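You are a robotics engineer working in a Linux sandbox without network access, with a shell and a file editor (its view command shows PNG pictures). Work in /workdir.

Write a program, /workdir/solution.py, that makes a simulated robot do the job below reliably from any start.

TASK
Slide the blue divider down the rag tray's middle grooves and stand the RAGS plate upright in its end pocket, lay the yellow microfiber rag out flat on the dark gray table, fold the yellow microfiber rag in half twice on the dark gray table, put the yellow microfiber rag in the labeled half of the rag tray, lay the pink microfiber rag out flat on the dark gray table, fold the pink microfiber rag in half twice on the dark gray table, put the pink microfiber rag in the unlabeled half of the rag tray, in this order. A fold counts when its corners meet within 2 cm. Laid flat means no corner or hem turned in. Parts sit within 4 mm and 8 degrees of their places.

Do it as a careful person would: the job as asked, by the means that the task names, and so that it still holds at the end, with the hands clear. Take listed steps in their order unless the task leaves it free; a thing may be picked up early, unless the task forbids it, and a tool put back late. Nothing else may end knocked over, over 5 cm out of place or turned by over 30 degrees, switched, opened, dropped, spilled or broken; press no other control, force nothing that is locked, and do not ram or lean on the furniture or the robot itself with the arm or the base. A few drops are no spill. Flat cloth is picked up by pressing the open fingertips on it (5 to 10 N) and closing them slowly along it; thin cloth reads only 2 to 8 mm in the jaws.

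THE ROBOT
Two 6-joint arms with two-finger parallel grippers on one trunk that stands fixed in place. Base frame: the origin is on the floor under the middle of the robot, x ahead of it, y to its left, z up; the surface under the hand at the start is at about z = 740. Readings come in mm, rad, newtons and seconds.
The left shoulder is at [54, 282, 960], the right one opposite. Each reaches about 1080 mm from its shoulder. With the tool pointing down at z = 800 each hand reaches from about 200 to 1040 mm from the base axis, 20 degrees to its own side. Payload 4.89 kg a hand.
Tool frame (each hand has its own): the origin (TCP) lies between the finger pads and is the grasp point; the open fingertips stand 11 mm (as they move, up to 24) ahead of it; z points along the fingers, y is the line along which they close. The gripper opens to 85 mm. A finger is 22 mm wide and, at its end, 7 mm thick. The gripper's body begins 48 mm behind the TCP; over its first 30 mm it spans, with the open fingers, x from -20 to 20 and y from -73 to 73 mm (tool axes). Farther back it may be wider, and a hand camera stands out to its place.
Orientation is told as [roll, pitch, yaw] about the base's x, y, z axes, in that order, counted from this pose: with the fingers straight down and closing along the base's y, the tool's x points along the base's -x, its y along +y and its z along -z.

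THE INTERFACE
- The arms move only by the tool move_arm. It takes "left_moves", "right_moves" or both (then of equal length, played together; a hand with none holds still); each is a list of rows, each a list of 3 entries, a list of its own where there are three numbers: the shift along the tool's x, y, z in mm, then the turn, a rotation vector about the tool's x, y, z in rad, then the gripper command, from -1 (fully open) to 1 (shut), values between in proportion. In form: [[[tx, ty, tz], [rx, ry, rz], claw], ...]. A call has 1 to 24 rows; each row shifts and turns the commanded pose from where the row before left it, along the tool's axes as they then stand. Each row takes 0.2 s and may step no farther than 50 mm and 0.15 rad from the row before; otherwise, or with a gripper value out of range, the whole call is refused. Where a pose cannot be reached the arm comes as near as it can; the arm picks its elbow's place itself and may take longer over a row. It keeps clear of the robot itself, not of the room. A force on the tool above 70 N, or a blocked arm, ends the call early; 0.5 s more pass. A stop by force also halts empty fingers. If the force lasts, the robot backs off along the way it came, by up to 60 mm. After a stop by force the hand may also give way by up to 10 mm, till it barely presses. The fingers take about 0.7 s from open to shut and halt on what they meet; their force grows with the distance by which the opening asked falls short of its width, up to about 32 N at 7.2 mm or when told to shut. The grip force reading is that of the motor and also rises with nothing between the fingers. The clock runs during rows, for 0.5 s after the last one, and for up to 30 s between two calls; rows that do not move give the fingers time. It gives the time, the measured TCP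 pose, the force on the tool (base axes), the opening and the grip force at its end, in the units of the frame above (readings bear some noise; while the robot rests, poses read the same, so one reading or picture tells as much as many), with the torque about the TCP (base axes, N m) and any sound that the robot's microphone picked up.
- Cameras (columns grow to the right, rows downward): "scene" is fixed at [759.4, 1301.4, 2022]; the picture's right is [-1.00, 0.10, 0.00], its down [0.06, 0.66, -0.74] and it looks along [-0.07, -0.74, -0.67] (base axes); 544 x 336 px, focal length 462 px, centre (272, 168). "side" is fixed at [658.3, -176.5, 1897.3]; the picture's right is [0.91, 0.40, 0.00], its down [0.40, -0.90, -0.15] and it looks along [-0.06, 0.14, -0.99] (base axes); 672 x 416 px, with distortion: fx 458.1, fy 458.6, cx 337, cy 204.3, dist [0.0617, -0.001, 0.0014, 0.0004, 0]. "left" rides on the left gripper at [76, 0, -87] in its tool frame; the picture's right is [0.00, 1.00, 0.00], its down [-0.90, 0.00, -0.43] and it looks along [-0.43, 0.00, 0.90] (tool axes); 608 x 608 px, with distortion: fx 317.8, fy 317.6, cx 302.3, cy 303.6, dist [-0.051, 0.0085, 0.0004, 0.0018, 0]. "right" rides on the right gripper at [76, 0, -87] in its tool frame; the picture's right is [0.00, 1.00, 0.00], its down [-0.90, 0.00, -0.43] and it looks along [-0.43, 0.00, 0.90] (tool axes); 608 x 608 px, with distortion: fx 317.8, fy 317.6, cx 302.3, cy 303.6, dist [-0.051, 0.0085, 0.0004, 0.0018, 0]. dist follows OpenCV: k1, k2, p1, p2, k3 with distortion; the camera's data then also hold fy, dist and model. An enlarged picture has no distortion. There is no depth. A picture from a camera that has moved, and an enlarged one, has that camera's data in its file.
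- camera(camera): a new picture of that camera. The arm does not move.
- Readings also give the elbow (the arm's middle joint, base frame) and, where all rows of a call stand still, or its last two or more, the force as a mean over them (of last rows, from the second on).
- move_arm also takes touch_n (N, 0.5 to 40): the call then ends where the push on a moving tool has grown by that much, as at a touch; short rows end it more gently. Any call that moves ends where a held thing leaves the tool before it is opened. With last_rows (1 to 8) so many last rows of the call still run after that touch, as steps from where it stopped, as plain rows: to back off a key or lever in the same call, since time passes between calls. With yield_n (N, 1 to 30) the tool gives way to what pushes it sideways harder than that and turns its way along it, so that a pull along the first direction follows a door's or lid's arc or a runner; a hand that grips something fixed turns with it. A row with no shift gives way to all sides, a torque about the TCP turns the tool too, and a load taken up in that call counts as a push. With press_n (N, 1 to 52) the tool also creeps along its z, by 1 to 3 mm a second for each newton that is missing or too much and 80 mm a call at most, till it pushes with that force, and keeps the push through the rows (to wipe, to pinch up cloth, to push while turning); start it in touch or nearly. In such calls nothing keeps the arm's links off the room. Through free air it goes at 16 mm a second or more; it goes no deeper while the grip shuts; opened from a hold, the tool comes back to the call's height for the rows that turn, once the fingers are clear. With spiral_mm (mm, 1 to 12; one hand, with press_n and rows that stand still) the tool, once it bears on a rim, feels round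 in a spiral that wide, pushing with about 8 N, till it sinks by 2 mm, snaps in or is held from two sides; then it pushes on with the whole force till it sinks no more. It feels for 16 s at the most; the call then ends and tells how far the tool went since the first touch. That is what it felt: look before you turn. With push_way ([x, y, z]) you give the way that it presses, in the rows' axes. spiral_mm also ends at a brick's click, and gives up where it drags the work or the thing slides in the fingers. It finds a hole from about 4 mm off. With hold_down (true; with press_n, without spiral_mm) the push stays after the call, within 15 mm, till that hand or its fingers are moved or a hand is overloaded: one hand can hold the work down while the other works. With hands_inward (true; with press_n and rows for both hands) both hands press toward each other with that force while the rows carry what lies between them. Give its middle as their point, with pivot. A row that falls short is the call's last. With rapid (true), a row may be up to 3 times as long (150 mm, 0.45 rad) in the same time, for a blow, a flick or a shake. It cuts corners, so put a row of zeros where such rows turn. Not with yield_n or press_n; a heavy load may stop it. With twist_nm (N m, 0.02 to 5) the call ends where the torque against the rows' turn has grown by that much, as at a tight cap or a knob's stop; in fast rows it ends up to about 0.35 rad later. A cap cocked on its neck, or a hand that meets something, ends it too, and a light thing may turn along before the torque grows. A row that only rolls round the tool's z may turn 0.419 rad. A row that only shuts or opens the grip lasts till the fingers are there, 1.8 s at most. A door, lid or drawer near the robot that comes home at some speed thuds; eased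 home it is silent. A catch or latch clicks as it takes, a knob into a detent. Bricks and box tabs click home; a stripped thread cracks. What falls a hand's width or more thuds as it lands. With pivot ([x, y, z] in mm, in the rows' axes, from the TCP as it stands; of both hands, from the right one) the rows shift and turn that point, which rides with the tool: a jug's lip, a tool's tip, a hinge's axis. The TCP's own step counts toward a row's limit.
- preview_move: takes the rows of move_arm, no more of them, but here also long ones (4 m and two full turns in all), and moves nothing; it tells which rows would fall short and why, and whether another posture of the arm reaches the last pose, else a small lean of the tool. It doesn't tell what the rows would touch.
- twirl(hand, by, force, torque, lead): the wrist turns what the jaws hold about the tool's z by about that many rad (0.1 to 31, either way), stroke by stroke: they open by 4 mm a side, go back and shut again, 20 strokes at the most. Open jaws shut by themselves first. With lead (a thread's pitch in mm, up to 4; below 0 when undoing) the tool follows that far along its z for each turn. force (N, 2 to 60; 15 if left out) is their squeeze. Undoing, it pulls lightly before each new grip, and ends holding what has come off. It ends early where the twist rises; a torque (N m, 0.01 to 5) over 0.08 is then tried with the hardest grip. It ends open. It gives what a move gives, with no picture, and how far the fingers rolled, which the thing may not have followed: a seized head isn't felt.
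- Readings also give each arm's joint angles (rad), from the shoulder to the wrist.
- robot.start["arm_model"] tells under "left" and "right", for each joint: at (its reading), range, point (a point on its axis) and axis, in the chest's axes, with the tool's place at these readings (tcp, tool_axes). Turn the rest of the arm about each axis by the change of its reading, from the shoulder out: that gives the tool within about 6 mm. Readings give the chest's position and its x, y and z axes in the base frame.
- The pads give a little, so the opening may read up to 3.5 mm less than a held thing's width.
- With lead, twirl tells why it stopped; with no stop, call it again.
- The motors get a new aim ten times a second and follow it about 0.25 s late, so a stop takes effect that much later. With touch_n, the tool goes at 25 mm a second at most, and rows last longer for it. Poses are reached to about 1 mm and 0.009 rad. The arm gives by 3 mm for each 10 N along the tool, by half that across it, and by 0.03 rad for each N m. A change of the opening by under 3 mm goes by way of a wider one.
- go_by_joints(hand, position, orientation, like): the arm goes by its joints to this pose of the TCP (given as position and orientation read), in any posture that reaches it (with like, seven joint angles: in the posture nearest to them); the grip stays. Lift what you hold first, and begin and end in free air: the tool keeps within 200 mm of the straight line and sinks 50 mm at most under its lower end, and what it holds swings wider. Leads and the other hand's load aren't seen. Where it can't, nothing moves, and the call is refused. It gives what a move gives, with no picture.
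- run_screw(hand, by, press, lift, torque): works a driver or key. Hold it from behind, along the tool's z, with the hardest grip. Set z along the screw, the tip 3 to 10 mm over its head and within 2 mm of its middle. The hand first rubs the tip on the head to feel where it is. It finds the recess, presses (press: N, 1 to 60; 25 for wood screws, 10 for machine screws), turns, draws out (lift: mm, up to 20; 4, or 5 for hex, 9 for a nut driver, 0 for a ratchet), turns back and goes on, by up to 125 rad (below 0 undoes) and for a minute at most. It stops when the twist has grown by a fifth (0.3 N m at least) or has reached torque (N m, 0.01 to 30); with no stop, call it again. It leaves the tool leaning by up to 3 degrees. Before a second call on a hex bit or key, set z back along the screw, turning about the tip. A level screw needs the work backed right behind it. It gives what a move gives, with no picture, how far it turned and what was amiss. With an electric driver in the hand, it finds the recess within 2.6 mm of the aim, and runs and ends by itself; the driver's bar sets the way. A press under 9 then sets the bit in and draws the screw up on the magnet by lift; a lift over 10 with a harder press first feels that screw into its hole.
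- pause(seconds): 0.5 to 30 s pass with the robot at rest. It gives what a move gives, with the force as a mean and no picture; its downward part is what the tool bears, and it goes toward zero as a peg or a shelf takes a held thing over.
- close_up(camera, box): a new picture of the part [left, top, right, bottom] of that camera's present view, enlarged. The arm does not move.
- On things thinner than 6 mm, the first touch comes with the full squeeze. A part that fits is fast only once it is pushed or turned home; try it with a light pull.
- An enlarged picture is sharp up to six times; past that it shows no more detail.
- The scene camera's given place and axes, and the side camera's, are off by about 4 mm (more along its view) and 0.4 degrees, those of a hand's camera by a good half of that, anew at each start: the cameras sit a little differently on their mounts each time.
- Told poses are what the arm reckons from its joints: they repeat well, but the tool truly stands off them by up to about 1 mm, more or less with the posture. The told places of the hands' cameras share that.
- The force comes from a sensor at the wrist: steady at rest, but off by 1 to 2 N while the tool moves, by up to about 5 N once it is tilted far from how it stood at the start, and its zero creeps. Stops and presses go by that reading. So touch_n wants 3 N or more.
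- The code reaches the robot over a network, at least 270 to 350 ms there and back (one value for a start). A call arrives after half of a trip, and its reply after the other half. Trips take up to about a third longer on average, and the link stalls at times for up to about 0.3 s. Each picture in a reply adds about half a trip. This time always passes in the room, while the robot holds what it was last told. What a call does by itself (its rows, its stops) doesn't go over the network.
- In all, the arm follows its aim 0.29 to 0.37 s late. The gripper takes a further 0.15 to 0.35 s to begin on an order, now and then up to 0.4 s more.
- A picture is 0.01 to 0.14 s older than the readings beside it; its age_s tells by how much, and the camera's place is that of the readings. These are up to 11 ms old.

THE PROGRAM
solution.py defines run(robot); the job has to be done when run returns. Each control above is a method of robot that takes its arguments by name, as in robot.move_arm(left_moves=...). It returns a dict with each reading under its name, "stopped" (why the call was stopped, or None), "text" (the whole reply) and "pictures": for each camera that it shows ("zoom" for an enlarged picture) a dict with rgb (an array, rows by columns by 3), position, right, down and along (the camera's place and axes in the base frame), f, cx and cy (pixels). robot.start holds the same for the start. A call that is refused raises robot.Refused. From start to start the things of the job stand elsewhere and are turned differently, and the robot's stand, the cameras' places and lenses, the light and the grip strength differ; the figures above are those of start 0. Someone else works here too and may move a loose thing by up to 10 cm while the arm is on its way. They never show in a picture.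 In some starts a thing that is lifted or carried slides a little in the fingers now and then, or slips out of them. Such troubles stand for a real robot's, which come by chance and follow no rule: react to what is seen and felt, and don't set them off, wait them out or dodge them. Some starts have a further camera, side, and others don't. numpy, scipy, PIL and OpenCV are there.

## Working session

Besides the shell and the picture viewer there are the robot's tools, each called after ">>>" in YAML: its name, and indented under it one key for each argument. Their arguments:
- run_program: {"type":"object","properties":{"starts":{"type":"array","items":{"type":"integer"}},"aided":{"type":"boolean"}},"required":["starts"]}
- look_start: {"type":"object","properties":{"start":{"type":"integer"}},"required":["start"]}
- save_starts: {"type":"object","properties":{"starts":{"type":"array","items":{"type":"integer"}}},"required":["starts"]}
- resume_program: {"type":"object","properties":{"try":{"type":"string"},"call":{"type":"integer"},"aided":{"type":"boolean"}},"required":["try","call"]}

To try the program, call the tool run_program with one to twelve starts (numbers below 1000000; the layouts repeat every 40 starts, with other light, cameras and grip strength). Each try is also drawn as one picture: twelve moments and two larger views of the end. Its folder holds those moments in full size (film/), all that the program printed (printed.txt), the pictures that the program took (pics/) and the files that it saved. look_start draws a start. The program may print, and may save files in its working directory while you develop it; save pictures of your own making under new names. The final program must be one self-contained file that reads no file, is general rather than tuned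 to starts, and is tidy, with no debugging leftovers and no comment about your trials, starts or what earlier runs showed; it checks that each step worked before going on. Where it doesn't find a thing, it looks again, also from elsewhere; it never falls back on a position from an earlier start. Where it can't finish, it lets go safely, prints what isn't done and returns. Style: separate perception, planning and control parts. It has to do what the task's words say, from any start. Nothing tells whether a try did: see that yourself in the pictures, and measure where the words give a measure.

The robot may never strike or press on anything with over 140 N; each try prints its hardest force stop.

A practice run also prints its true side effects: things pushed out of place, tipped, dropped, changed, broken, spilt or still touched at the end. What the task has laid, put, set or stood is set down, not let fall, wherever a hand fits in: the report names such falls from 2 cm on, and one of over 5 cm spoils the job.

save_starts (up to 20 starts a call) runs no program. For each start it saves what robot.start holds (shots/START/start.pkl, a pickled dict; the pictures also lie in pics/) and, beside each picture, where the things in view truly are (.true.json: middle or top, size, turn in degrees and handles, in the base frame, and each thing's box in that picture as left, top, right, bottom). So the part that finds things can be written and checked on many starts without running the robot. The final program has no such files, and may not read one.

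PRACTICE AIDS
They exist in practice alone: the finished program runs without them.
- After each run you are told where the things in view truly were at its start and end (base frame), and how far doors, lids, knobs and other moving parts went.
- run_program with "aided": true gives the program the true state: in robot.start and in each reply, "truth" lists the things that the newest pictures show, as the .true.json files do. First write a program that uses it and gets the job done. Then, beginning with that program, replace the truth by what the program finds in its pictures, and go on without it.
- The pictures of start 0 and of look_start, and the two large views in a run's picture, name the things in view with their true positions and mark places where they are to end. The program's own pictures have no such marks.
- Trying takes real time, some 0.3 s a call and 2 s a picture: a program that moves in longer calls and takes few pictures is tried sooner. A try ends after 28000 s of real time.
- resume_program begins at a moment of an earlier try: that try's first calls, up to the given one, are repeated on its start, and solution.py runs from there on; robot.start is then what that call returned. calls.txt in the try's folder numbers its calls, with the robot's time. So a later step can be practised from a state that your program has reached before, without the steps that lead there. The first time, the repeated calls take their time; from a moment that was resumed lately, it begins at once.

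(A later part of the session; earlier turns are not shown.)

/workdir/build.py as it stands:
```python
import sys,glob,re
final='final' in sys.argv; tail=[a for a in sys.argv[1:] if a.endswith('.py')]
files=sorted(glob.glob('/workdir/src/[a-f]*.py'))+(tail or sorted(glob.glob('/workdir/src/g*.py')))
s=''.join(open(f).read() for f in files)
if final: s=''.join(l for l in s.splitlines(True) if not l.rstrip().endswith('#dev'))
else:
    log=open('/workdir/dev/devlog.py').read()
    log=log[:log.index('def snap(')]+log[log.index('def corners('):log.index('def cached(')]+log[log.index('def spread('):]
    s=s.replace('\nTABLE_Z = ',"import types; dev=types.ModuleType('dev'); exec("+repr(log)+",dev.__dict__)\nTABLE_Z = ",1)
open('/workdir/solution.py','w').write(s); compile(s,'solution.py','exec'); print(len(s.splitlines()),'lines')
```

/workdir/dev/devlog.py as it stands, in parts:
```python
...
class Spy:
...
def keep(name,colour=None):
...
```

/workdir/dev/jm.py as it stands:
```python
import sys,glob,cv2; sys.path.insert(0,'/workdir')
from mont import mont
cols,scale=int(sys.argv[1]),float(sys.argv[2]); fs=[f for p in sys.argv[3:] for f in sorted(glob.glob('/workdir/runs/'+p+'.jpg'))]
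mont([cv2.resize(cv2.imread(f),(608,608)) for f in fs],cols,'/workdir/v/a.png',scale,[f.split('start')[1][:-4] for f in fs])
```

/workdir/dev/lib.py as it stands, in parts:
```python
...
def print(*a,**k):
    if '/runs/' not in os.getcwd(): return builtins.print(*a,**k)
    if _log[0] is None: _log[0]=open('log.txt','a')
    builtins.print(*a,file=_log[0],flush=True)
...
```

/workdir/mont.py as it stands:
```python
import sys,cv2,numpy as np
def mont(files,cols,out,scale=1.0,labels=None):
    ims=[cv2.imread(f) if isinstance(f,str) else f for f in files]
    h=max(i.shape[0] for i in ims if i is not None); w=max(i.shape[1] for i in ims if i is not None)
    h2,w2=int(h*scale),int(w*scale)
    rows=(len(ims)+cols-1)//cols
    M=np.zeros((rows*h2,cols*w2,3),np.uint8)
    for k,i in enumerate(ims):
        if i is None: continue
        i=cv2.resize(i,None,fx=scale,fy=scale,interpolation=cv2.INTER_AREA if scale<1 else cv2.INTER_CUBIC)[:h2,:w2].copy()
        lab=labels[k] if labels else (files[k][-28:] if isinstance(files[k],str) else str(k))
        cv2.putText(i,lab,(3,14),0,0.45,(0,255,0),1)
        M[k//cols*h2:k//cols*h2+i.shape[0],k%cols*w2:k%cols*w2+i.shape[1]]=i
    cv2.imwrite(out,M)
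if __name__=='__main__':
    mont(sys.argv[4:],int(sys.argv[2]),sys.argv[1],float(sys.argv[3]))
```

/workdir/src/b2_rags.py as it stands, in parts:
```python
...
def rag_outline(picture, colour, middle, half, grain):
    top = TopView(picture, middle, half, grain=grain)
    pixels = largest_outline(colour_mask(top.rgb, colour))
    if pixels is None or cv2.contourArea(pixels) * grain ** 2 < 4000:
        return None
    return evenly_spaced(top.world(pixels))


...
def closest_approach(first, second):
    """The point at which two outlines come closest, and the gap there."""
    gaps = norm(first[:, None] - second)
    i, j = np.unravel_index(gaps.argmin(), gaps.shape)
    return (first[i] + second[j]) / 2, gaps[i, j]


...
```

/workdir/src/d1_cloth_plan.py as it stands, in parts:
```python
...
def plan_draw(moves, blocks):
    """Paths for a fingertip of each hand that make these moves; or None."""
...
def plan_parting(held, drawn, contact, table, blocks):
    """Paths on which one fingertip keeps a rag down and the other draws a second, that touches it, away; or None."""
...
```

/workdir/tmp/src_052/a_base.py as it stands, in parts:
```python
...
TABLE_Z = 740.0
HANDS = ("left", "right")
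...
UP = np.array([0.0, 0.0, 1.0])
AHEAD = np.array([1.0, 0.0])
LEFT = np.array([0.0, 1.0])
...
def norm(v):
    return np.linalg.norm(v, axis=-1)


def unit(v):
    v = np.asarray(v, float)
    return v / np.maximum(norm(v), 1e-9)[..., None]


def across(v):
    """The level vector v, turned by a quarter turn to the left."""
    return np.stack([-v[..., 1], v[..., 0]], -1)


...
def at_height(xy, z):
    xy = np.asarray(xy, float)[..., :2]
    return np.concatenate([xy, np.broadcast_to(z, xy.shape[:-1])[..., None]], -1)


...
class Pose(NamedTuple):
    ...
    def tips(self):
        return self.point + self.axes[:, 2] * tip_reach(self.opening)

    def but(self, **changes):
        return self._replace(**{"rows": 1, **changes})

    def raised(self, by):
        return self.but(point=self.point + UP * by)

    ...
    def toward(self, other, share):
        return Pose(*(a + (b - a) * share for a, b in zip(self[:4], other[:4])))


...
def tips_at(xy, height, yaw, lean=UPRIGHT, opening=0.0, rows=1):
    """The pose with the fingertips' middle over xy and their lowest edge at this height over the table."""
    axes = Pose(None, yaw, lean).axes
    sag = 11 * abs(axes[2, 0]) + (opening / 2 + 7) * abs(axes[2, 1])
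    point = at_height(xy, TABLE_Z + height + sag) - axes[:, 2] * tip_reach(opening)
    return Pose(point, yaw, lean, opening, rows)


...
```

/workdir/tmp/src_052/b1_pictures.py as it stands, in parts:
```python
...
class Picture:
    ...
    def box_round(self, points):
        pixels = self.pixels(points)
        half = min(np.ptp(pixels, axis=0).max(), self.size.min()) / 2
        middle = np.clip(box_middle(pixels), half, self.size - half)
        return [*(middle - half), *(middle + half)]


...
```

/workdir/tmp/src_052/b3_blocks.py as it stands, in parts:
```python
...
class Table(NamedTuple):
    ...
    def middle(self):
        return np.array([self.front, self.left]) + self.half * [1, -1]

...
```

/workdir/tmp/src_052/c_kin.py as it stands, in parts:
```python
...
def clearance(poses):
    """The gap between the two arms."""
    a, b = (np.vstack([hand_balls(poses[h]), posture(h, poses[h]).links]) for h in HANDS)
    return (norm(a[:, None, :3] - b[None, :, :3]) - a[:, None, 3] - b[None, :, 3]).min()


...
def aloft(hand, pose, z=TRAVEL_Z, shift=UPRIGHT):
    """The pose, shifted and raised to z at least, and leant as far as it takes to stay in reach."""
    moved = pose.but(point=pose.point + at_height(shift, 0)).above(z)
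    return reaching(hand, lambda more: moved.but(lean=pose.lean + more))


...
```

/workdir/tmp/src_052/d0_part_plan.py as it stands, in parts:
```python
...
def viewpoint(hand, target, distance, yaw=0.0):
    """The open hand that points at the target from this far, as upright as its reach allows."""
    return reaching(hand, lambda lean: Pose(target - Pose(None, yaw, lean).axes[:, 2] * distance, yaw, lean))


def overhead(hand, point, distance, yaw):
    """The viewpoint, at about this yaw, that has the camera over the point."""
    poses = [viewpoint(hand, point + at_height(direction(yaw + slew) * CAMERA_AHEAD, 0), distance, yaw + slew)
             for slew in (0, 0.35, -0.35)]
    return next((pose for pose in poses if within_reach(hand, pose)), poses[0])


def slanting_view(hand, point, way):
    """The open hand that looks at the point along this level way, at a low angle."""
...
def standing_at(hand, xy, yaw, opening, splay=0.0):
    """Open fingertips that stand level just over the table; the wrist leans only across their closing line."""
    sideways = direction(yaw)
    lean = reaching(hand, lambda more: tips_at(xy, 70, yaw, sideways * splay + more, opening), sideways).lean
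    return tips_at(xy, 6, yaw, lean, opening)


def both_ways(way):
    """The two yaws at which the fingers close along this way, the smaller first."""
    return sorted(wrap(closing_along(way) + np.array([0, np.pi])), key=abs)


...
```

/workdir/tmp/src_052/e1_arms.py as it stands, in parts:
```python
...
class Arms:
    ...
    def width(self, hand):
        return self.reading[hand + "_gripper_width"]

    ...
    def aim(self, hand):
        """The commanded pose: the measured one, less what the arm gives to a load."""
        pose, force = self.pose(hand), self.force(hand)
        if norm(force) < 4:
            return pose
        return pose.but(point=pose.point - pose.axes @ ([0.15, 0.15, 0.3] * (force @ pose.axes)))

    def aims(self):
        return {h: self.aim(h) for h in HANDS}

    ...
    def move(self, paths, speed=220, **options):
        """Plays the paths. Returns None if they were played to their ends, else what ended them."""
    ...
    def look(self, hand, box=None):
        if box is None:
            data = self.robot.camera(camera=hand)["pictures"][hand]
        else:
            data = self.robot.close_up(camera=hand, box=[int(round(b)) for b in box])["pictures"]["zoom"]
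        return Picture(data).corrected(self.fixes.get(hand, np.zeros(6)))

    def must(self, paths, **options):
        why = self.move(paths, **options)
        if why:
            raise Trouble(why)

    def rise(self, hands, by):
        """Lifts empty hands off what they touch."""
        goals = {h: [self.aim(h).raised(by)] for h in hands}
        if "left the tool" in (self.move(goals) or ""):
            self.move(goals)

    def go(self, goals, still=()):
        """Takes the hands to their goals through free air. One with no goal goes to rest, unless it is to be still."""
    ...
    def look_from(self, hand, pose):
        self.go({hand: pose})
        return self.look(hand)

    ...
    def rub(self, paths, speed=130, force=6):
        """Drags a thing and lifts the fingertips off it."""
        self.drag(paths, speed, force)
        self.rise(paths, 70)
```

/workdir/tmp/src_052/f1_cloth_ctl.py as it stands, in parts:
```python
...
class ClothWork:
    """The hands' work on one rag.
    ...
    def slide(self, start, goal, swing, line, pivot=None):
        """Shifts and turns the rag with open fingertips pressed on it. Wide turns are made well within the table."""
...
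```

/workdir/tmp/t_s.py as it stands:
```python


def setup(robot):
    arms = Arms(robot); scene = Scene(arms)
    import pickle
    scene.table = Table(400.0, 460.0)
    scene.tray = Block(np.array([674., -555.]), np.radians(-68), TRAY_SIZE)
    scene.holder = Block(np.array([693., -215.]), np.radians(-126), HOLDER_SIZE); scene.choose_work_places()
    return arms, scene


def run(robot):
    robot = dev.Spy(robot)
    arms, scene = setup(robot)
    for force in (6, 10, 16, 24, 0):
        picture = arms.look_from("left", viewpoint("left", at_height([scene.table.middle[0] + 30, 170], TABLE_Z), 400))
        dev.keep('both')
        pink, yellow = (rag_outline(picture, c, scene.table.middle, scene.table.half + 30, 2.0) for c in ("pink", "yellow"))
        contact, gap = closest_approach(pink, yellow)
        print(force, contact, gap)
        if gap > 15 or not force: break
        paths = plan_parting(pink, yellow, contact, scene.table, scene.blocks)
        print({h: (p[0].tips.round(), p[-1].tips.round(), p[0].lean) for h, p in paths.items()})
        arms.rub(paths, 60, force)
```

View /workdir/v/a.png

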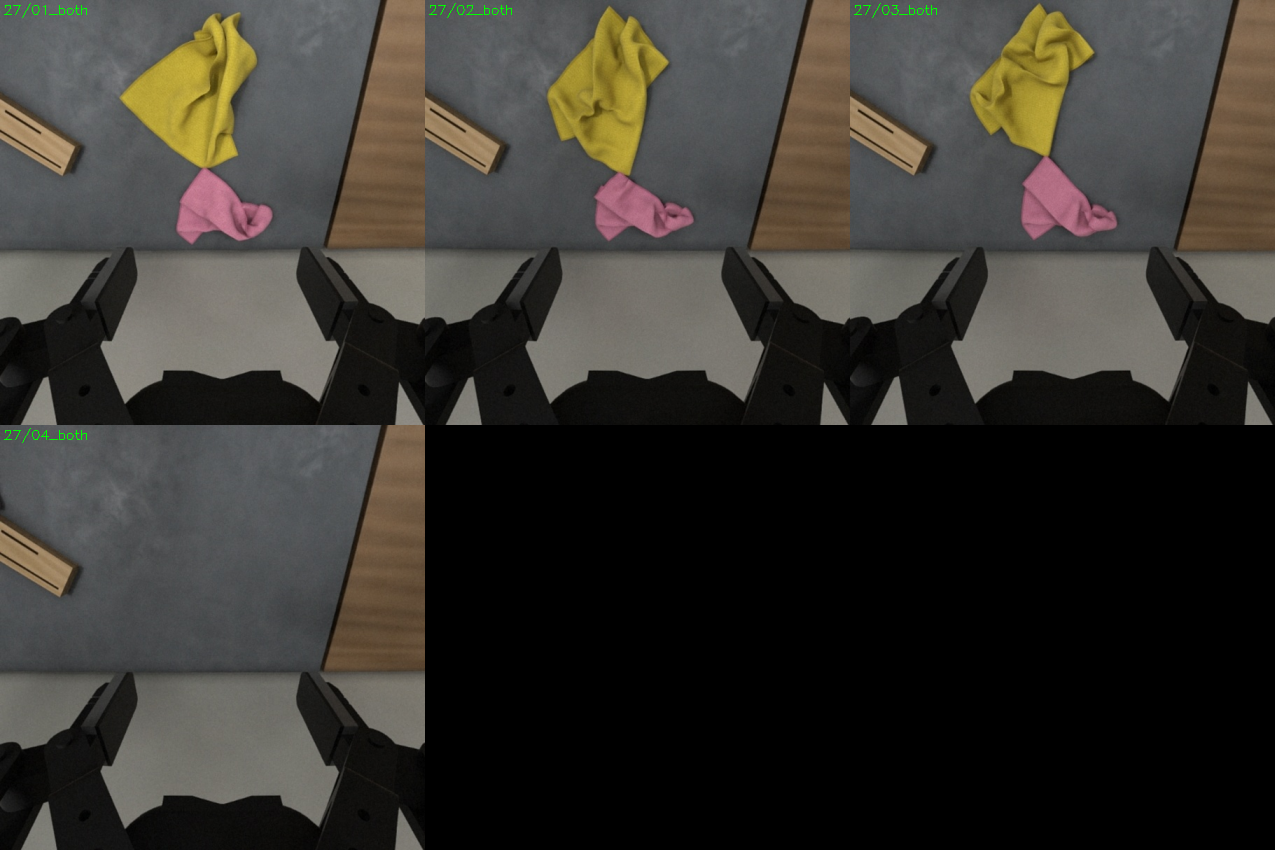

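```bash
cd /workdir && python3 - <<'EOF'
s=open('tmp/t_s.py').read()
s=s[:s.index('def run(')]+'''def closeups(arms, contact, tag, ways=((0,1),(0,-1),(1,0))):
    P = at_height(contact, TABLE_Z + 2)
    box = lambda pic: pic.box_round([P + d for d in ([22, 22, 0], [-22, -22, 0], [22, -22, 0], [-22, 22, 0])])
    pic = arms.look_from("left", overhead("left", P, 60, 0.0)); arms.look("left", box(pic)); dev.keep(tag + 'top')
    for way in ways:
        hand = "right" if way[1] > 0 else "left"
        pic = arms.look_from(hand, aloft(hand, slanting_view(hand, P, np.array(way, float)), 830)); arms.look(hand, box(pic)); dev.keep(tag + 'slant')


def both(arms, scene):
    picture = arms.look_from("left", viewpoint("left", at_height([scene.table.middle[0] + 30, 170], TABLE_Z), 400))
    dev.keep('both')
    pink, yellow = (rag_outline(picture, c, scene.table.middle, scene.table.half + 30, 2.0) for c in ("pink", "yellow"))
    contact, gap = closest_approach(pink, yellow)
    print(contact, gap)
    return pink, yellow, contact, gap


def run(robot):
    robot = dev.Spy(robot)
    arms, scene = setup(robot)
    pink, yellow, contact, gap = both(arms, scene)
    closeups(arms, contact, 'a')
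    W = ClothWork(arms, scene, "pink")
    start = pink.mean(0)
    W.slide(start, start + [90, 0], 0.0, LEFT)
    pink, yellow, contact, gap = both(arms, scene)
    closeups(arms, contact, 'b')
'''
open('tmp/t_s.py','w').write(s)
EOF
python3 build.py tmp/t_s.py
```

```text
2390 lines
```

>>> resume_program:
  try: "053_start27"
  call: 56

```text
start 27: the program ran to its end; ended at 170 s after 35 calls; force stops 0; side effects: none; picture: runs/056_start27/film.png
truly, at the start (base frame, mm): rag tray middle [676.0, -559.0, 765.0], turned 22.0 degrees; tray divider middle [711.0, -228.0, 775.0], turned -126.0 degrees; label plate middle [675.0, -202.0, 775.0], turned -126.0 degrees; yellow microfiber rag middle [565.0, 156.0, 760.0], its own corners [[572.0, 238.0, 741.0], [542.0, 141.0, 743.0], [542.0, 2.0, 741.0], [624.0, 218.0, 741.0]], 31% lying open; dark gray table top [700.0, -155.0, 740.0], turned -90.0 degrees; labeled half of the rag tray top [711.0, -644.0, 743.0], turned 22.0 degrees; pink microfiber rag middle [751.0, 198.0, 763.0], its own corners [[769.0, 298.0, 741.0], [750.0, 208.0, 741.0], [841.0, 126.0, 741.0], [654.0, 149.0, 743.0]], 26% lying open; unlabeled half of the rag tray top [639.0, -466.0, 743.0], turned 22.0 degrees; divider holder middle [693.0, -215.0, 754.0], turned -126.0 degrees
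truly, at the end (base frame, mm): rag tray middle [676.0, -559.0, 765.0], turned 22.0 degrees; tray divider middle [674.0, -555.0, 773.0], turned -158.0 degrees; label plate middle [747.0, -736.0, 781.0], turned 22.0 degrees; yellow microfiber rag middle [590.0, 160.0, 759.0], its own corners [[572.0, 238.0, 741.0], [541.0, 141.0, 744.0], [580.0, -5.0, 741.0], [700.0, 219.0, 741.0]], 39% lying open; dark gray table top [700.0, -155.0, 740.0], turned -90.0 degrees; labeled half of the rag tray top [710.0, -644.0, 743.0], turned 22.0 degrees; pink microfiber rag middle [840.0, 195.0, 756.0], its own corners [[822.0, 293.0, 741.0], [840.0, 199.0, 741.0], [921.0, 112.0, 741.0], [725.0, 145.0, 745.0]], 28% lying open; unlabeled half of the rag tray top [638.0, -466.0, 743.0], turned 22.0 degrees; divider holder middle [693.0, -215.0, 754.0], turned -126.0 degrees
[659.4 142.6] 4.849273513737918
[726.5 146.9] 4.942601702475563
```

```bash
cd /workdir && python3 dev/jm.py 4 0.6 '056_start27/*_[ab][ts]*'
```

```text
(no output)
```

View /workdir/v/a.png

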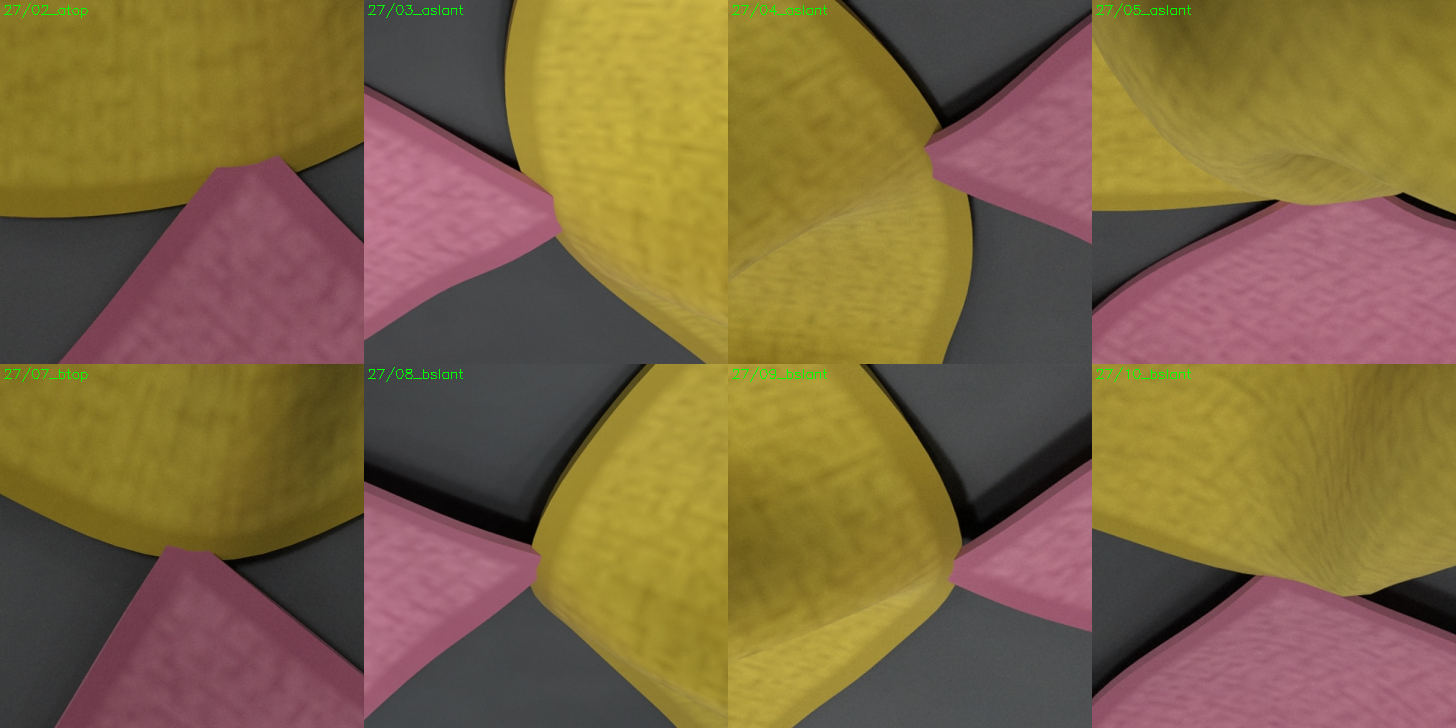

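```bash
cd /workdir && python3 - <<'EOF'
s=open('tmp/t_s.py').read()
s=s[:s.index('def run(')]+'''def run(robot):
    robot = dev.Spy(robot)
    arms, scene = setup(robot)
    W = ClothWork(arms, scene, "pink")
    for force, inside in ((6, 3), (12, 3), (22, 3), (35, 3), (0, 0)):
        pink, yellow, contact, gap = both(arms, scene)
        if gap > 15 or not force: break
        way = unit(yellow.mean(0) - pink.mean(0))
        pic = arms.look_from("left", overhead("left", at_height(contact, TABLE_Z), 120, 0.0))
        a, b = (rag_outline(pic, c, contact, 70, 0.5) for c in ("pink", "yellow"))
        if a is not None and b is not None: contact = closest_approach(a, b)[0]
        at = contact + way * inside
        yaw = both_ways(across(way))[0]
        pose = standing_at("left", at, yaw, 0)
        arms.go({"left": aloft("left", pose.raised(60), TABLE_Z)}); arms.must({"left": [pose]})
        arms.must({"left": [pose.but(rows=8)]}, press_n=force)
        low = arms.aim("left")
        arms.move({"left": [low.but(point=low.point + at_height(d, 0), rows=2) for d in (-way * 6, way * 6, -way * 6, way * 6, way * 40)]}, press_n=force)
        arms.rise(["left"], 50)
        print(force, arms.force("left"))
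        closeups(arms, contact + way * 40, 'a', ())
'''
open('tmp/t_s.py','w').write(s)
EOF
python3 build.py tmp/t_s.py
```

```text
2401 lines
```

>>> resume_program:
  try: "053_start27"
  call: 65

```text
start 27: the program ran to its end; ended at 221 s after 52 calls; force stops 0; side effects: none; picture: runs/057_start27/film.png
truly, at the start (base frame, mm): rag tray middle [676.0, -559.0, 765.0], turned 22.0 degrees; tray divider middle [711.0, -228.0, 775.0], turned -126.0 degrees; label plate middle [675.0, -202.0, 775.0], turned -126.0 degrees; yellow microfiber rag middle [565.0, 156.0, 760.0], its own corners [[572.0, 238.0, 741.0], [542.0, 141.0, 743.0], [542.0, 2.0, 741.0], [624.0, 218.0, 741.0]], 31% lying open; dark gray table top [700.0, -155.0, 740.0], turned -90.0 degrees; labeled half of the rag tray top [711.0, -644.0, 743.0], turned 22.0 degrees; pink microfiber rag middle [751.0, 198.0, 763.0], its own corners [[769.0, 298.0, 741.0], [750.0, 208.0, 741.0], [841.0, 126.0, 741.0], [654.0, 149.0, 743.0]], 26% lying open; unlabeled half of the rag tray top [639.0, -466.0, 743.0], turned 22.0 degrees; divider holder middle [693.0, -215.0, 754.0], turned -126.0 degrees
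truly, at the end (base frame, mm): rag tray middle [676.0, -559.0, 765.0], turned 22.0 degrees; tray divider middle [674.0, -555.0, 773.0], turned -158.0 degrees; label plate middle [747.0, -736.0, 781.0], turned 22.0 degrees; yellow microfiber rag middle [600.0, 153.0, 755.0], its own corners [[593.0, 227.0, 741.0], [526.0, 161.0, 741.0], [646.0, -14.0, 741.0], [665.0, 202.0, 741.0]], 34% lying open; dark gray table top [700.0, -155.0, 740.0], turned -90.0 degrees; labeled half of the rag tray top [710.0, -644.0, 743.0], turned 22.0 degrees; pink microfiber rag middle [827.0, 185.0, 754.0], its own corners [[828.0, 354.0, 744.0], [891.0, 201.0, 741.0], [929.0, 61.0, 741.0], [650.0, 129.0, 741.0]], 57% lying open; unlabeled half of the rag tray top [638.0, -466.0, 743.0], turned 22.0 degrees; divider holder middle [693.0, -215.0, 754.0], turned -126.0 degrees
[777.5 158.3] 5.753077655211878
6 [-0.1  0.  -0.5]
[749.3 159.2] 5.429486745142862
12 [-0.5  0.7 -0.1]
[718.6 156.8] 4.7782342726159195
22 [-0.9  0.6 -0.5]
[688.7 152.7] 4.7522905854119255
35 [-0.8  0.2 -0.3]
[656.9 149.6] 4.155314600015166
```

```bash
cd /workdir && python3 dev/jm.py 5 0.5 '057_start27/*_[ab][to]*'; grep 'run:' runs/057_start27/log.txt | cut -c1-200
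```

```text
[150.7 #7] run:2395 n=4 l [774, 159, 830] F[-0.5, 0.0, 0.2] w0.0 r [480, -430, 1000] F[-0.8, 0.3, -0.9] w85.0
[152.1 #8] run:2395 n=2 l [774, 159, 770] F[-0.4, 0.7, 0.3] w0.0
[154.7 #9] run:2396 n=8 press_n l [775, 159, 768] F[-2.0, 1.4, 6.1] w0.0
[157.6 #10] run:2398 n=10 press_n l [736, 152, 768] F[0.8, 1.4, 5.3] w0.0
[159.0 #11] run:2399 n=2 l [735, 152, 815] F[-0.1, 0.0, -0.5] w0.0
[169.3 #19] run:2395 n=4 l [745, 143, 830] F[0.0, 1.1, -0.4] w0.0 r [480, -430, 1001] F[0.0, -0.3, -0.4] w85.0
[170.7 #20] run:2395 n=2 l [745, 143, 770] F[-0.7, 0.8, -0.2] w0.0
[173.3 #21] run:2396 n=8 press_n l [746, 142, 766] F[-2.3, 0.8, 12.6] w0.0
[176.2 #22] run:2398 n=10 press_n l [708, 137, 766] F[3.0, 0.7, 11.4] w0.0
[177.6 #23] run:2399 n=2 l [706, 137, 810] F[-0.5, 0.7, -0.1] w0.0
[188.6 #31] run:2395 n=4 l [714, 140, 830] F[0.1, 0.9, 0.4] w0.0 r [480, -430, 1000] F[-0.6, 0.2, 0.1] w85.0
[189.9 #32] run:2395 n=2 l [715, 140, 770] F[-0.4, 1.1, 0.3] w0.0
[192.5 #33] run:2396 n=8 press_n l [715, 140, 766] F[-4.3, 2.6, 22.0] w0.0
[195.4 #34] run:2398 n=10 press_n l [678, 134, 766] F[5.0, 0.8, 21.2] w0.0
[196.8 #35] run:2399 n=2 l [675, 134, 805] F[-0.9, 0.6, -0.5] w0.0
[207.8 #43] run:2395 n=4 l [680, 142, 830] F[-0.5, 0.0, -0.4] w0.0 r [480, -430, 1000] F[0.1, -0.9, -0.1] w85.0
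[209.2 #44] run:2395 n=2 l [680, 142, 770] F[-0.9, 0.5, 0.4] w0.0
[211.7 #45] run:2396 n=8 press_n l [680, 142, 767] F[-8.3, 4.9, 35.1] w0.0
[214.8 #46] run:2398 n=10 press_n l [646, 135, 767] F[8.1, 2.0, 33.6] w0.0
[216.2 #47] run:2399 n=2 l [641, 135, 800] F[-0.8, 0.2, -0.3] w0.0
```

View /workdir/v/a.png

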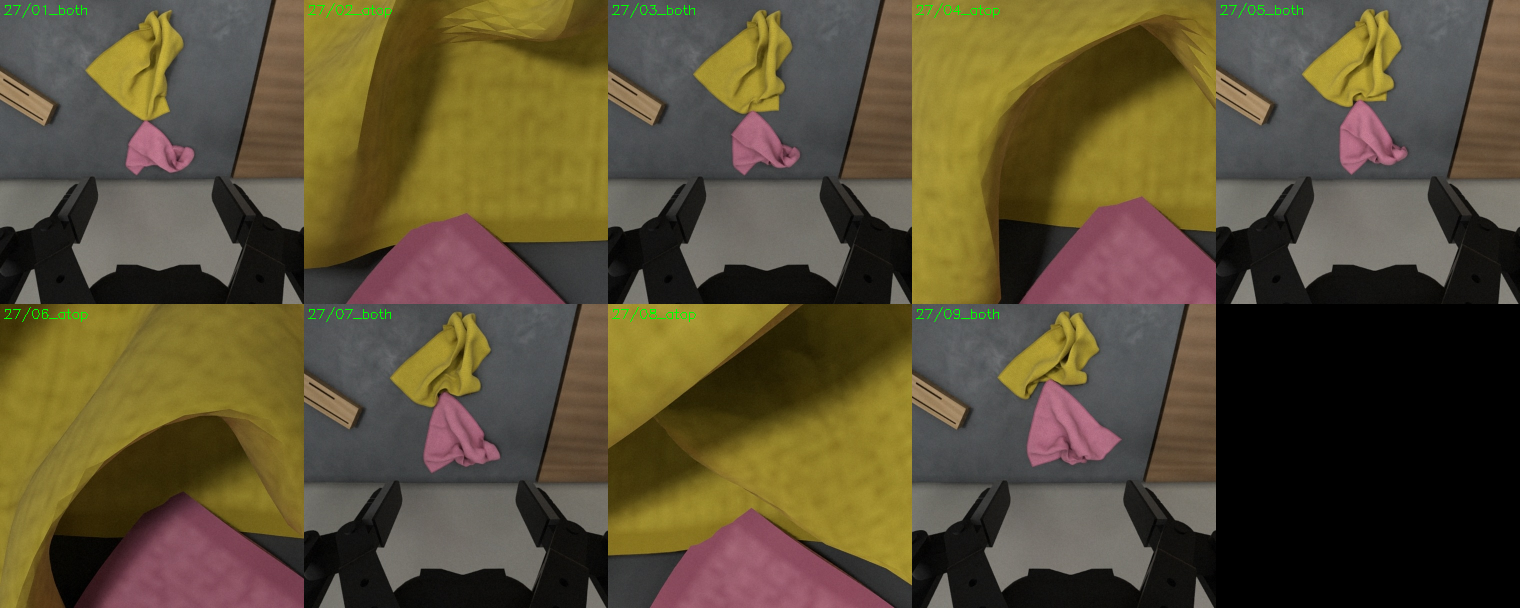

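```bash
cd /workdir && python3 - <<'EOF'
s=open('tmp/t_s.py').read()
s=s[:s.index('def run(')]+'''def run(robot):
    robot = dev.Spy(robot)
    arms, scene = setup(robot)
    def joint():
        pink, yellow, contact, gap = both(arms, scene)
        way = unit(yellow.mean(0) - pink.mean(0))
        pic = arms.look_from("left", overhead("left", at_height(contact, TABLE_Z), 120, 0.0))
        a, b = (rag_outline(pic, c, contact, 70, 0.5) for c in ("pink", "yellow"))
        if a is not None and b is not None: contact = closest_approach(a, b)[0]
        return contact, way, gap
    def test():
        pink, yellow, contact, gap = both(arms, scene)
        paths = plan_parting(pink, yellow, contact, scene.table, scene.blocks)
        paths = {h: [p[0], p[0].toward(p[-1], 0.55)] for h, p in paths.items()}
        arms.rub(paths, 60, 5)
    for kind, force in (("rub", 20), ("twist", 40), ("pinch", 8), ("", 0)):
        contact, way, gap = joint()
        if gap > 15 or not force: break
        yaw = both_ways(across(way))[0]
        pose = standing_at("left", contact + way * 2, yaw, 30 if kind == "pinch" else 0)
        arms.go({"left": aloft("left", pose.raised(60), TABLE_Z)}); arms.must({"left": [pose]})
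        arms.must({"left": [pose.but(rows=8)]}, press_n=force)
        low = arms.aim("left")
        if kind == "rub":
            arms.move({"left": [low.but(point=low.point + at_height(d, 0), rows=2) for d in (-way * 6, way * 6, -way * 6, way * 6)]}, press_n=force)
        elif kind == "twist":
            arms.move({"left": [low.but(yaw=low.yaw + d) for d in (0.5, -0.5, 0)]}, press_n=force)
        else:
            arms.move({"left": [low.but(opening=0.0, rows=8), low.but(opening=0.0, rows=3)]}, press_n=force)
            arms.move({"left": [arms.aim("left").raised(15).but(rows=3)]}); print('w', arms.width("left"))
            arms.move({"left": [arms.aim("left").but(opening=30, rows=3)]})
        arms.rise(["left"], 50)
        print(kind, force, arms.force("left"))
        closeups(arms, contact, 'a', ())
        test()
'''
open('tmp/t_s.py','w').write(s)
EOF
python3 build.py tmp/t_s.py
```

```text
2415 lines
```

>>> resume_program:
  try: "053_start27"
  call: 65

```text
start 27: the program ran to its end; ended at 251 s after 63 calls; force stops 0; side effects: none; picture: runs/058_start27/film.png
truly, at the start (base frame, mm): rag tray middle [676.0, -559.0, 765.0], turned 22.0 degrees; tray divider middle [711.0, -228.0, 775.0], turned -126.0 degrees; label plate middle [675.0, -202.0, 775.0], turned -126.0 degrees; yellow microfiber rag middle [565.0, 156.0, 760.0], its own corners [[572.0, 238.0, 741.0], [542.0, 141.0, 743.0], [542.0, 2.0, 741.0], [624.0, 218.0, 741.0]], 31% lying open; dark gray table top [700.0, -155.0, 740.0], turned -90.0 degrees; labeled half of the rag tray top [711.0, -644.0, 743.0], turned 22.0 degrees; pink microfiber rag middle [751.0, 198.0, 763.0], its own corners [[769.0, 298.0, 741.0], [750.0, 208.0, 741.0],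 [841.0, 126.0, 741.0], [654.0, 149.0, 743.0]], 26% lying open; unlabeled half of the rag tray top [639.0, -466.0, 743.0], turned 22.0 degrees; divider holder middle [693.0, -215.0, 754.0], turned -126.0 degrees
truly, at the end (base frame, mm): rag tray middle [676.0, -559.0, 765.0], turned 22.0 degrees; tray divider middle [674.0, -555.0, 773.0], turned -158.0 degrees; label plate middle [747.0, -736.0, 781.0], turned 22.0 degrees; yellow microfiber rag middle [616.0, 154.0, 751.0], its own corners [[594.0, 229.0, 741.0], [527.0, 158.0, 741.0], [643.0, -19.0, 741.0], [715.0, 161.0, 741.0]], 47% lying open; dark gray table top [700.0, -155.0, 740.0], turned -90.0 degrees; labeled half of the rag tray top [710.0, -644.0, 743.0], turned 22.0 degrees; pink microfiber rag middle [890.0, 195.0, 755.0], its own corners [[900.0, 283.0, 741.0], [895.0, 202.0, 741.0], [968.0, 101.0, 741.0], [767.0, 156.0, 742.0]], 29% lying open; unlabeled half of the rag tray top [638.0, -466.0, 743.0], turned 22.0 degrees; divider holder middle [693.0, -215.0, 754.0], turned -126.0 degrees
[777.4 157.6] 5.852176097582936
rub 20 [-0.9  0.2 -0.1]
[776.8 157.8] 4.921553790255262
[768.1 161.6] 5.585744666197422
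twist 40 [-0.3  1.2 -0.3]
[774.6 168.1] 5.13295533242291
[798.2 166.8] 4.8087460831641575
w 1.0
pinch 8 [-0.1  0.6 -0.6]
[799.5 159.6] 5.103949631898909
[768.8 156.7] 6.007134860554897
```

```bash
cd /workdir && python3 dev/jm.py 5 0.5 '058_start27/*_[ab][to]*'; grep 'drag:1573' runs/058_start27/log.txt | cut -c1-200
```

```text
[170.2 #18] drag:1573 n=6 press_n l [852, 179, 767] F[-2.6, -0.6, 4.3] w0.0 r [639, 133, 766] F[3.5, 2.4, 4.7] w0.0
[204.2 #37] drag:1573 n=6 press_n l [853, 183, 767] F[-4.8, -0.9, 3.5] w0.0 r [638, 145, 766] F[6.1, 2.3, 4.7] w0.0
[243.0 #58] drag:1573 n=6 press_n l [876, 181, 771] F[-1.5, 0.2, 6.2] w0.0 r [662, 136, 767] F[2.8, 0.9, 7.3] w0.0
```

View /workdir/v/a.png

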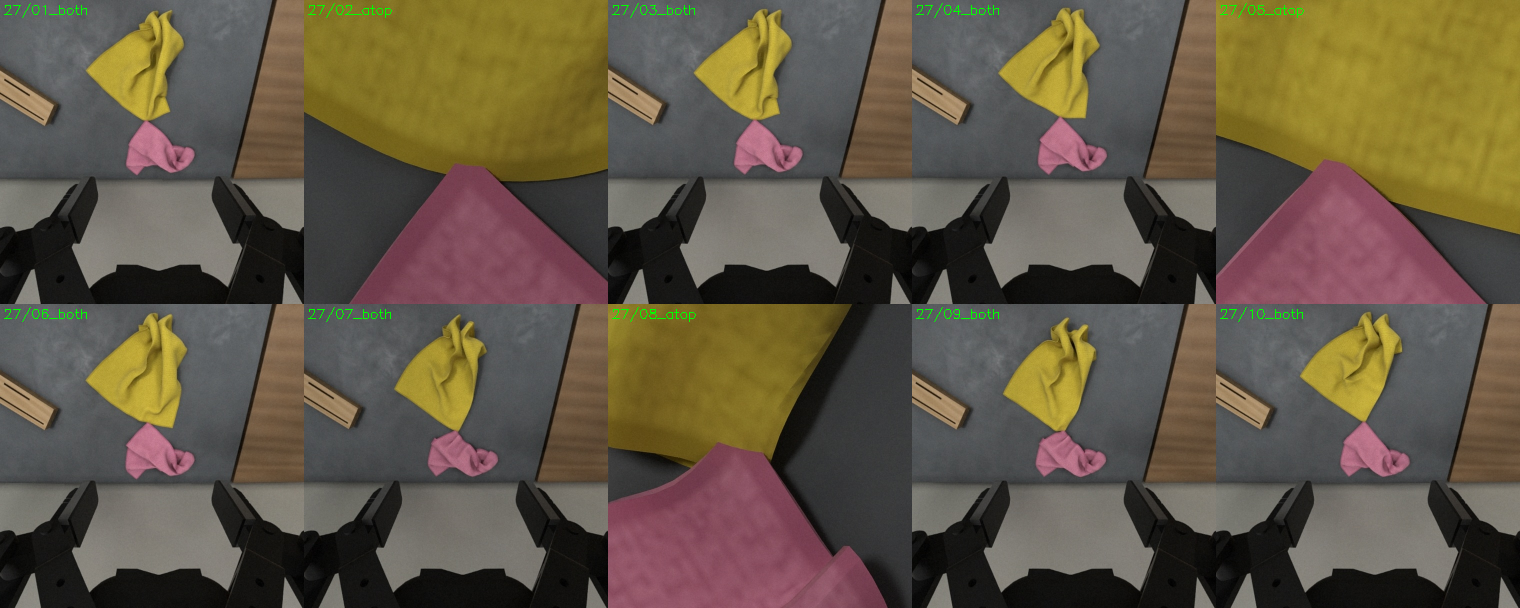

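```bash
cd /workdir && python3 - <<'EOF'
s=open('tmp/t_s.py').read()
s=s[:s.index('def run(')]+'''def run(robot):
    robot = dev.Spy(robot)
    arms, scene = setup(robot)
    pink, yellow, contact, gap = both(arms, scene)
    way = unit(yellow.mean(0) - pink.mean(0))
    for d in range(70, 130, 10):
        paths = plan_draw({"left": (contact - way * d, contact - way * d, 0.0), "right": (contact + way * d, contact + way * d, 0.0)}, scene.blocks)
        if paths: break
    poses = {h: tips_at(p[0].tips[:2], 8, p[0].yaw, p[0].lean * 0, 40) for h, p in paths.items()}
    print(d, {h: (p.yaw, p.lean) for h, p in poses.items()}, clearance(poses))
    d = 90
    poses = {"left": tips_at(contact - way * d, 8, 0.0, AHEAD * 0, 45), "right": tips_at(contact + way * d, 8, 0.0, AHEAD * 0, 45)}
    poses = {h: paths[h][0].but(opening=45.0, point=paths[h][0].point - UP * 1) for h in HANDS}
    arms.go({h: aloft(h, p.raised(60), TABLE_Z) for h, p in poses.items()})
    arms.must({h: [p.raised(8)] for h, p in poses.items()})
    arms.must({h: [p.raised(8).but(rows=8)] for h, p in poses.items()}, press_n=7)
    arms.move({h: [p.but(opening=0.0, rows=10), p.but(opening=0.0, rows=3)] for h, p in arms.aims().items()}, press_n=7)
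    arms.move({h: [p.raised(50).but(rows=3)] for h, p in arms.aims().items()})
    print({h: arms.width(h) for h in HANDS})
    for i in range(14):
        why = arms.move({"right": [arms.aim("right").but(point=arms.aim("right").point + at_height(way * 14, 0), rows=2)]})
        print(i, arms.pose("right").point.round(), arms.force("left"), arms.force("right"), {h: arms.width(h) for h in HANDS}, why)
        if i % 3 == 0 or why:
            arms.look("right"); dev.keep('atop')
        if why or norm(arms.force("right")) > 55: break
    arms.move({h: [p.but(opening=40.0, rows=3)] for h, p in arms.aims().items()})
    arms.rise(HANDS, 60)
    both(arms, scene)
'''
open('tmp/t_s.py','w').write(s)
EOF
python3 build.py tmp/t_s.py
```

```text
2408 lines
```

>>> resume_program:
  try: "053_start27"
  call: 65

```text
start 27: the program ran to its end; ended at 185 s after 25 calls; force stops 1, the hardest at 70 N; side effects: pink rag is still touched; picture: runs/059_start27/film.png
truly, at the start (base frame, mm): rag tray middle [676.0, -559.0, 765.0], turned 22.0 degrees; tray divider middle [711.0, -228.0, 775.0], turned -126.0 degrees; label plate middle [675.0, -202.0, 775.0], turned -126.0 degrees; yellow microfiber rag middle [565.0, 156.0, 760.0], its own corners [[572.0, 238.0, 741.0], [542.0, 141.0, 743.0], [542.0, 2.0, 741.0], [624.0, 218.0, 741.0]], 31% lying open; dark gray table top [700.0, -155.0, 740.0], turned -90.0 degrees; labeled half of the rag tray top [711.0, -644.0, 743.0], turned 22.0 degrees; pink microfiber rag middle [751.0, 198.0, 763.0], its own corners [[769.0, 298.0, 741.0], [750.0, 208.0, 741.0], [841.0, 126.0, 741.0], [654.0, 149.0, 743.0]], 26% lying open; unlabeled half of the rag tray top [639.0, -466.0, 743.0], turned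 22.0 degrees; divider holder middle [693.0, -215.0, 754.0], turned -126.0 degrees
truly, at the end (base frame, mm): rag tray middle [676.0, -559.0, 765.0], turned 22.0 degrees; tray divider middle [674.0, -555.0, 773.0], turned -158.0 degrees; label plate middle [747.0, -736.0, 781.0], turned 22.0 degrees; yellow microfiber rag middle [627.0, 189.0, 810.0], its own corners [[607.0, 225.0, 741.0], [519.0, 147.0, 767.0], [782.0, 177.0, 772.0], [734.0, 198.0, 911.0]], 25% lying open; dark gray table top [700.0, -155.0, 740.0], turned -90.0 degrees; labeled half of the rag tray top [710.0, -644.0, 743.0], turned 22.0 degrees; pink microfiber rag middle [723.0, 222.0, 1013.0], its own corners [[731.0, 226.0, 952.0], [713.0, 211.0, 896.0], [696.0, 222.0, 886.0], [690.0, 203.0, 965.0]], 12% lying open; unlabeled half of the rag tray top [638.0, -466.0, 743.0], turned 22.0 degrees; divider holder middle [693.0, -215.0, 754.0], turned -126.0 degrees
[777.8 158.1] 5.647721052587742
120 {'left': (0.0, array([0., 0.])), 'right': (0.0, array([-0., -0.]))} 23.94221224319716
{'left': 4.9, 'right': 2.4}
0 [646. 133. 812.] [-1.   0.5 -0.4] [-0.3 -0.1 -0.7] {'left': 4.9, 'right': 2.4} None
1 [632. 130. 812.] [-1.6  0.6 -0.1] [ 1.3 -0.6 -0.8] {'left': 4.9, 'right': 2.4} None
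2 [619. 128. 812.] [-2.7  0.3 -0.4] [ 1.6  0.9 -0.3] {'left': 4.9, 'right': 2.4} None
3 [605. 126. 812.] [-4.9  0.2 -0.4] [ 4.4  0.3 -0.3] {'left': 4.9, 'right': 2.4} None
4 [593. 123. 812.] [-7.7 -0.4 -0.2] [7.2 1.5 0.3] {'left': 4.9, 'right': 2.4} None
5 [581. 120. 814.] [-12.4  -0.9  -0.8] [11.8  2.6  0.6] {'left': 4.9, 'right': 2.4} None
6 [569. 118. 815.] [-17.7  -2.4   0.2] [16.8  3.  -0.3] {'left': 4.9, 'right': 2.4} None
7 [557. 116. 815.] [-21.9  -2.6   0.1] [21.   3.9 -0.4] {'left': 4.9, 'right': 2.4} None
8 [546. 113. 816.] [-27.7  -4.4   0. ] [27.6  5.2 -0.2] {'left': 4.5, 'right': 2.4} None
9 [535. 110. 817.] [-10.3  -0.8   0.1] [ 9.4  1.7 -0.2] {'left': 2.4, 'right': 2.4} stopped in row 2 (left hand): the force on the tool passed its limit at 70 N (the readings are from after the stop); the commanded pose is now the measured one
[707.  239.8] 5.3192256612132045
```

```bash
cd /workdir && python3 dev/jm.py 4 0.5 '059_start27/*_[ab][to]*'
```

```text
(no output)
```

View /workdir/v/a.png

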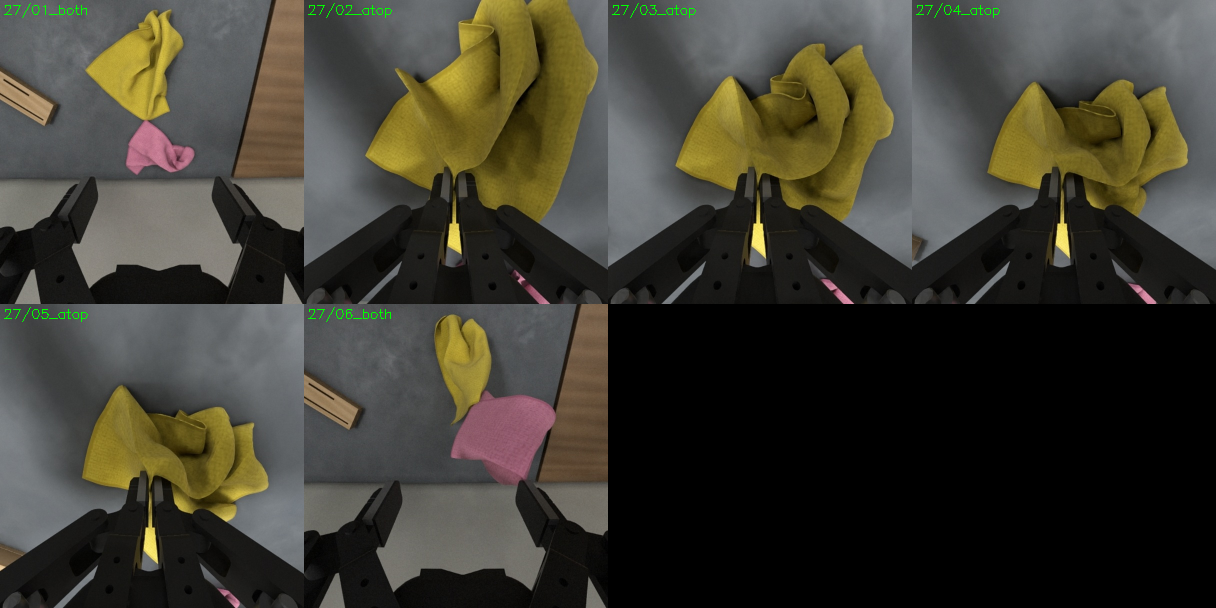

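```bash
cd /workdir && ls runs/053_start25 | grep jpg | head -30 | tr '\n' ' '; echo; grep -n -A32 'TOP 25 03_' runs/053_start25/log.txt | cut -c1-220; python3 dev/jm.py 4 0.6 '053_start25/0[3-8]*' '053_start26/10*' '053_start26/11*'
```

```text
01_holder.jpg 02_see_divider.jpg 03_gripped.jpg 04_hover.jpg 05_stuck.jpg 06_seated.jpg 07_search_divider.jpg 08_close_divider.jpg 09_seated.jpg 10_search_divider.jpg 11_search_divider.jpg 12_close_divider.jpg 13_seated.jpg 14_search_divider.jpg 15_search_divider.jpg 16_close_divider.jpg 17_edge_divider.jpg 18_edged_divider.jpg 19_anew_divider.jpg 20_hover.jpg 21_seated.jpg 22_see_plate.jpg 23_gripped.jpg 24_hover.jpg 25_righted.jpg 26_seated.jpg 27_park_P.jpg 28_park_P.jpg 29_layflat_Y.jpg 30_layflat_Y.jpg 
23:TOP 25 03_gripped
24-offset -0.32
25-[40.1 #25] grip:1767 n=6 r [830, -174, 884] F[0.7, 0.7, -0.6] w4.0
26-[42.9 #26] look_from:1540 n=9 l [479, 430, 1000] F[-0.4, 0.3, 0.1] w85.1 r [823, -448, 885] F[-0.2, 0.4, -0.4] w4.0
27-TOP 25 04_hover
28-tray (array([-0.2,  0.4]), np.float64(-0.01))
29-[44.6 #28] lower:1847 n=1 r [823, -448, 858] F[0.0, 0.4, -0.4] w4.0
30-[50.4 #29] lower:1848 n=24 touch_n r [823, -448, 815] F[0.4, -0.6, -0.2] w4.0
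31-[51.8 #30] lower:1848 n=13 touch_n r [823, -448, 814] F[0.1, -0.3, 1.0] w4.0 stopped in row 3 (right hand): the force on the tool changed by as much as was asked; the commanded pose now lies on the row's line, as far 
32-  ended [   1.   -4. -230.] 0 [-2.7 -3.3] [0.03, -0.01, 0.03]
33-[55.8 #31] insert:1870 n=15 r [823, -448, 814] F[-0.2, 0.9, 3.1] w4.0
34-[56.9 #32] lower:1847 n=1 r [823, -448, 814] F[0.0, -0.7, 4.5] w4.0
35-[58.3 #33] lower:1848 n=12 touch_n r [823, -447, 814] F[0.0, 0.3, 1.0] w4.0 stopped in row 3 (right hand): the force on the tool changed by as much as was asked; the commanded pose now lies on the row's line, as far a
36-  ended [  -3.    2. -230.] 0 [ 3.2 -1.7] [0.03, 0.02, 0.01]
37-[62.3 #34] insert:1870 n=15 r [823, -448, 814] F[-0.5, -0.3, 3.4] w4.0
38-[63.4 #35] lower:1847 n=1 r [824, -448, 814] F[-0.4, -0.4, 6.4] w4.0
39-[64.9 #36] lower:1848 n=12 touch_n r [824, -448, 815] F[0.0, 0.0, 0.8] w4.0 stopped in row 3 (right hand): the force on the tool changed by as much as was asked; the commanded pose now lies on the row's line, as far a
40-  ended [   2.   -6. -233.] -1 [-2.3  2.8] [0.05, 0.01, 0.02]
41-[68.8 #37] insert:1870 n=15 r [823, -448, 814] F[-0.2, 0.8, 3.1] w4.0
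42-TOP 25 05_stuck
43-[71.1 #39] install:1970 n=4 r [824, -447, 883] F[0.3, 0.2, -0.9] w4.0
44-RETRY install the divider catches on an edge
45-[76.9 #40] look_from:1540 n=24 l [479, 430, 1000] F[0.0, 0.0, -0.8] w85.1 r [830, -520, 1024] F[0.4, 0.7, -0.3] w4.0
46-[78.2 #41] look_from:1540 n=2 l [479, 430, 1000] F[-0.2, 0.2, -0.4] w85.1 r [830, -523, 1030] F[-0.3, 0.0, -0.3] w4.0
47-[83.1 #43] lower_into_tray:1888 n=14 l [480, 430, 1000] F[-0.6, 0.6, 0.2] w85.1 r [825, -470, 928] F[-0.4, 0.0, 0.3] w0.0 heard: thud stopped in row 12 (right hand): the held thing left the tool; the commanded pose is
48-RETRY install stopped in row 12 (right hand): the held thing left the tool; the commanded pose is now the measured one
49-[85.3 #44] look_from:1540 n=6 l [480, 430, 1000] F[0.3, 0.1, -0.9] w85.1 r [830, -524, 1029] F[0.3, 0.9, 0.3] w85.1
50-[89.5 #46] look_from:1540 n=7 l [480, 430, 1000] F[-0.2, -0.6, -0.2] w85.1 r [821, -448, 911] F[0.2, 0.7, -0.2] w85.1
51-TOP 25 06_seated
52-[91.9 #48] look_from:1540 n=4 l [480, 430, 1000] F[-0.2, -0.3, -0.5] w85.1 r [902, -470, 1020] F[-0.3, 0.8, -0.4] w85.1
53-TOP 25 07_search_divider
54-slab 0.86 [ 803.5 -461.8  743.9] [ 0.1 -2.6  9.7]
55-[100.2 #50] look_from:1540 n=6 l [480, 430, 1000] F[0.1, 0.2, -0.2] w85.1 r [803, -462, 955] F[0.5, 0.6, 0.3] w85.1
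```

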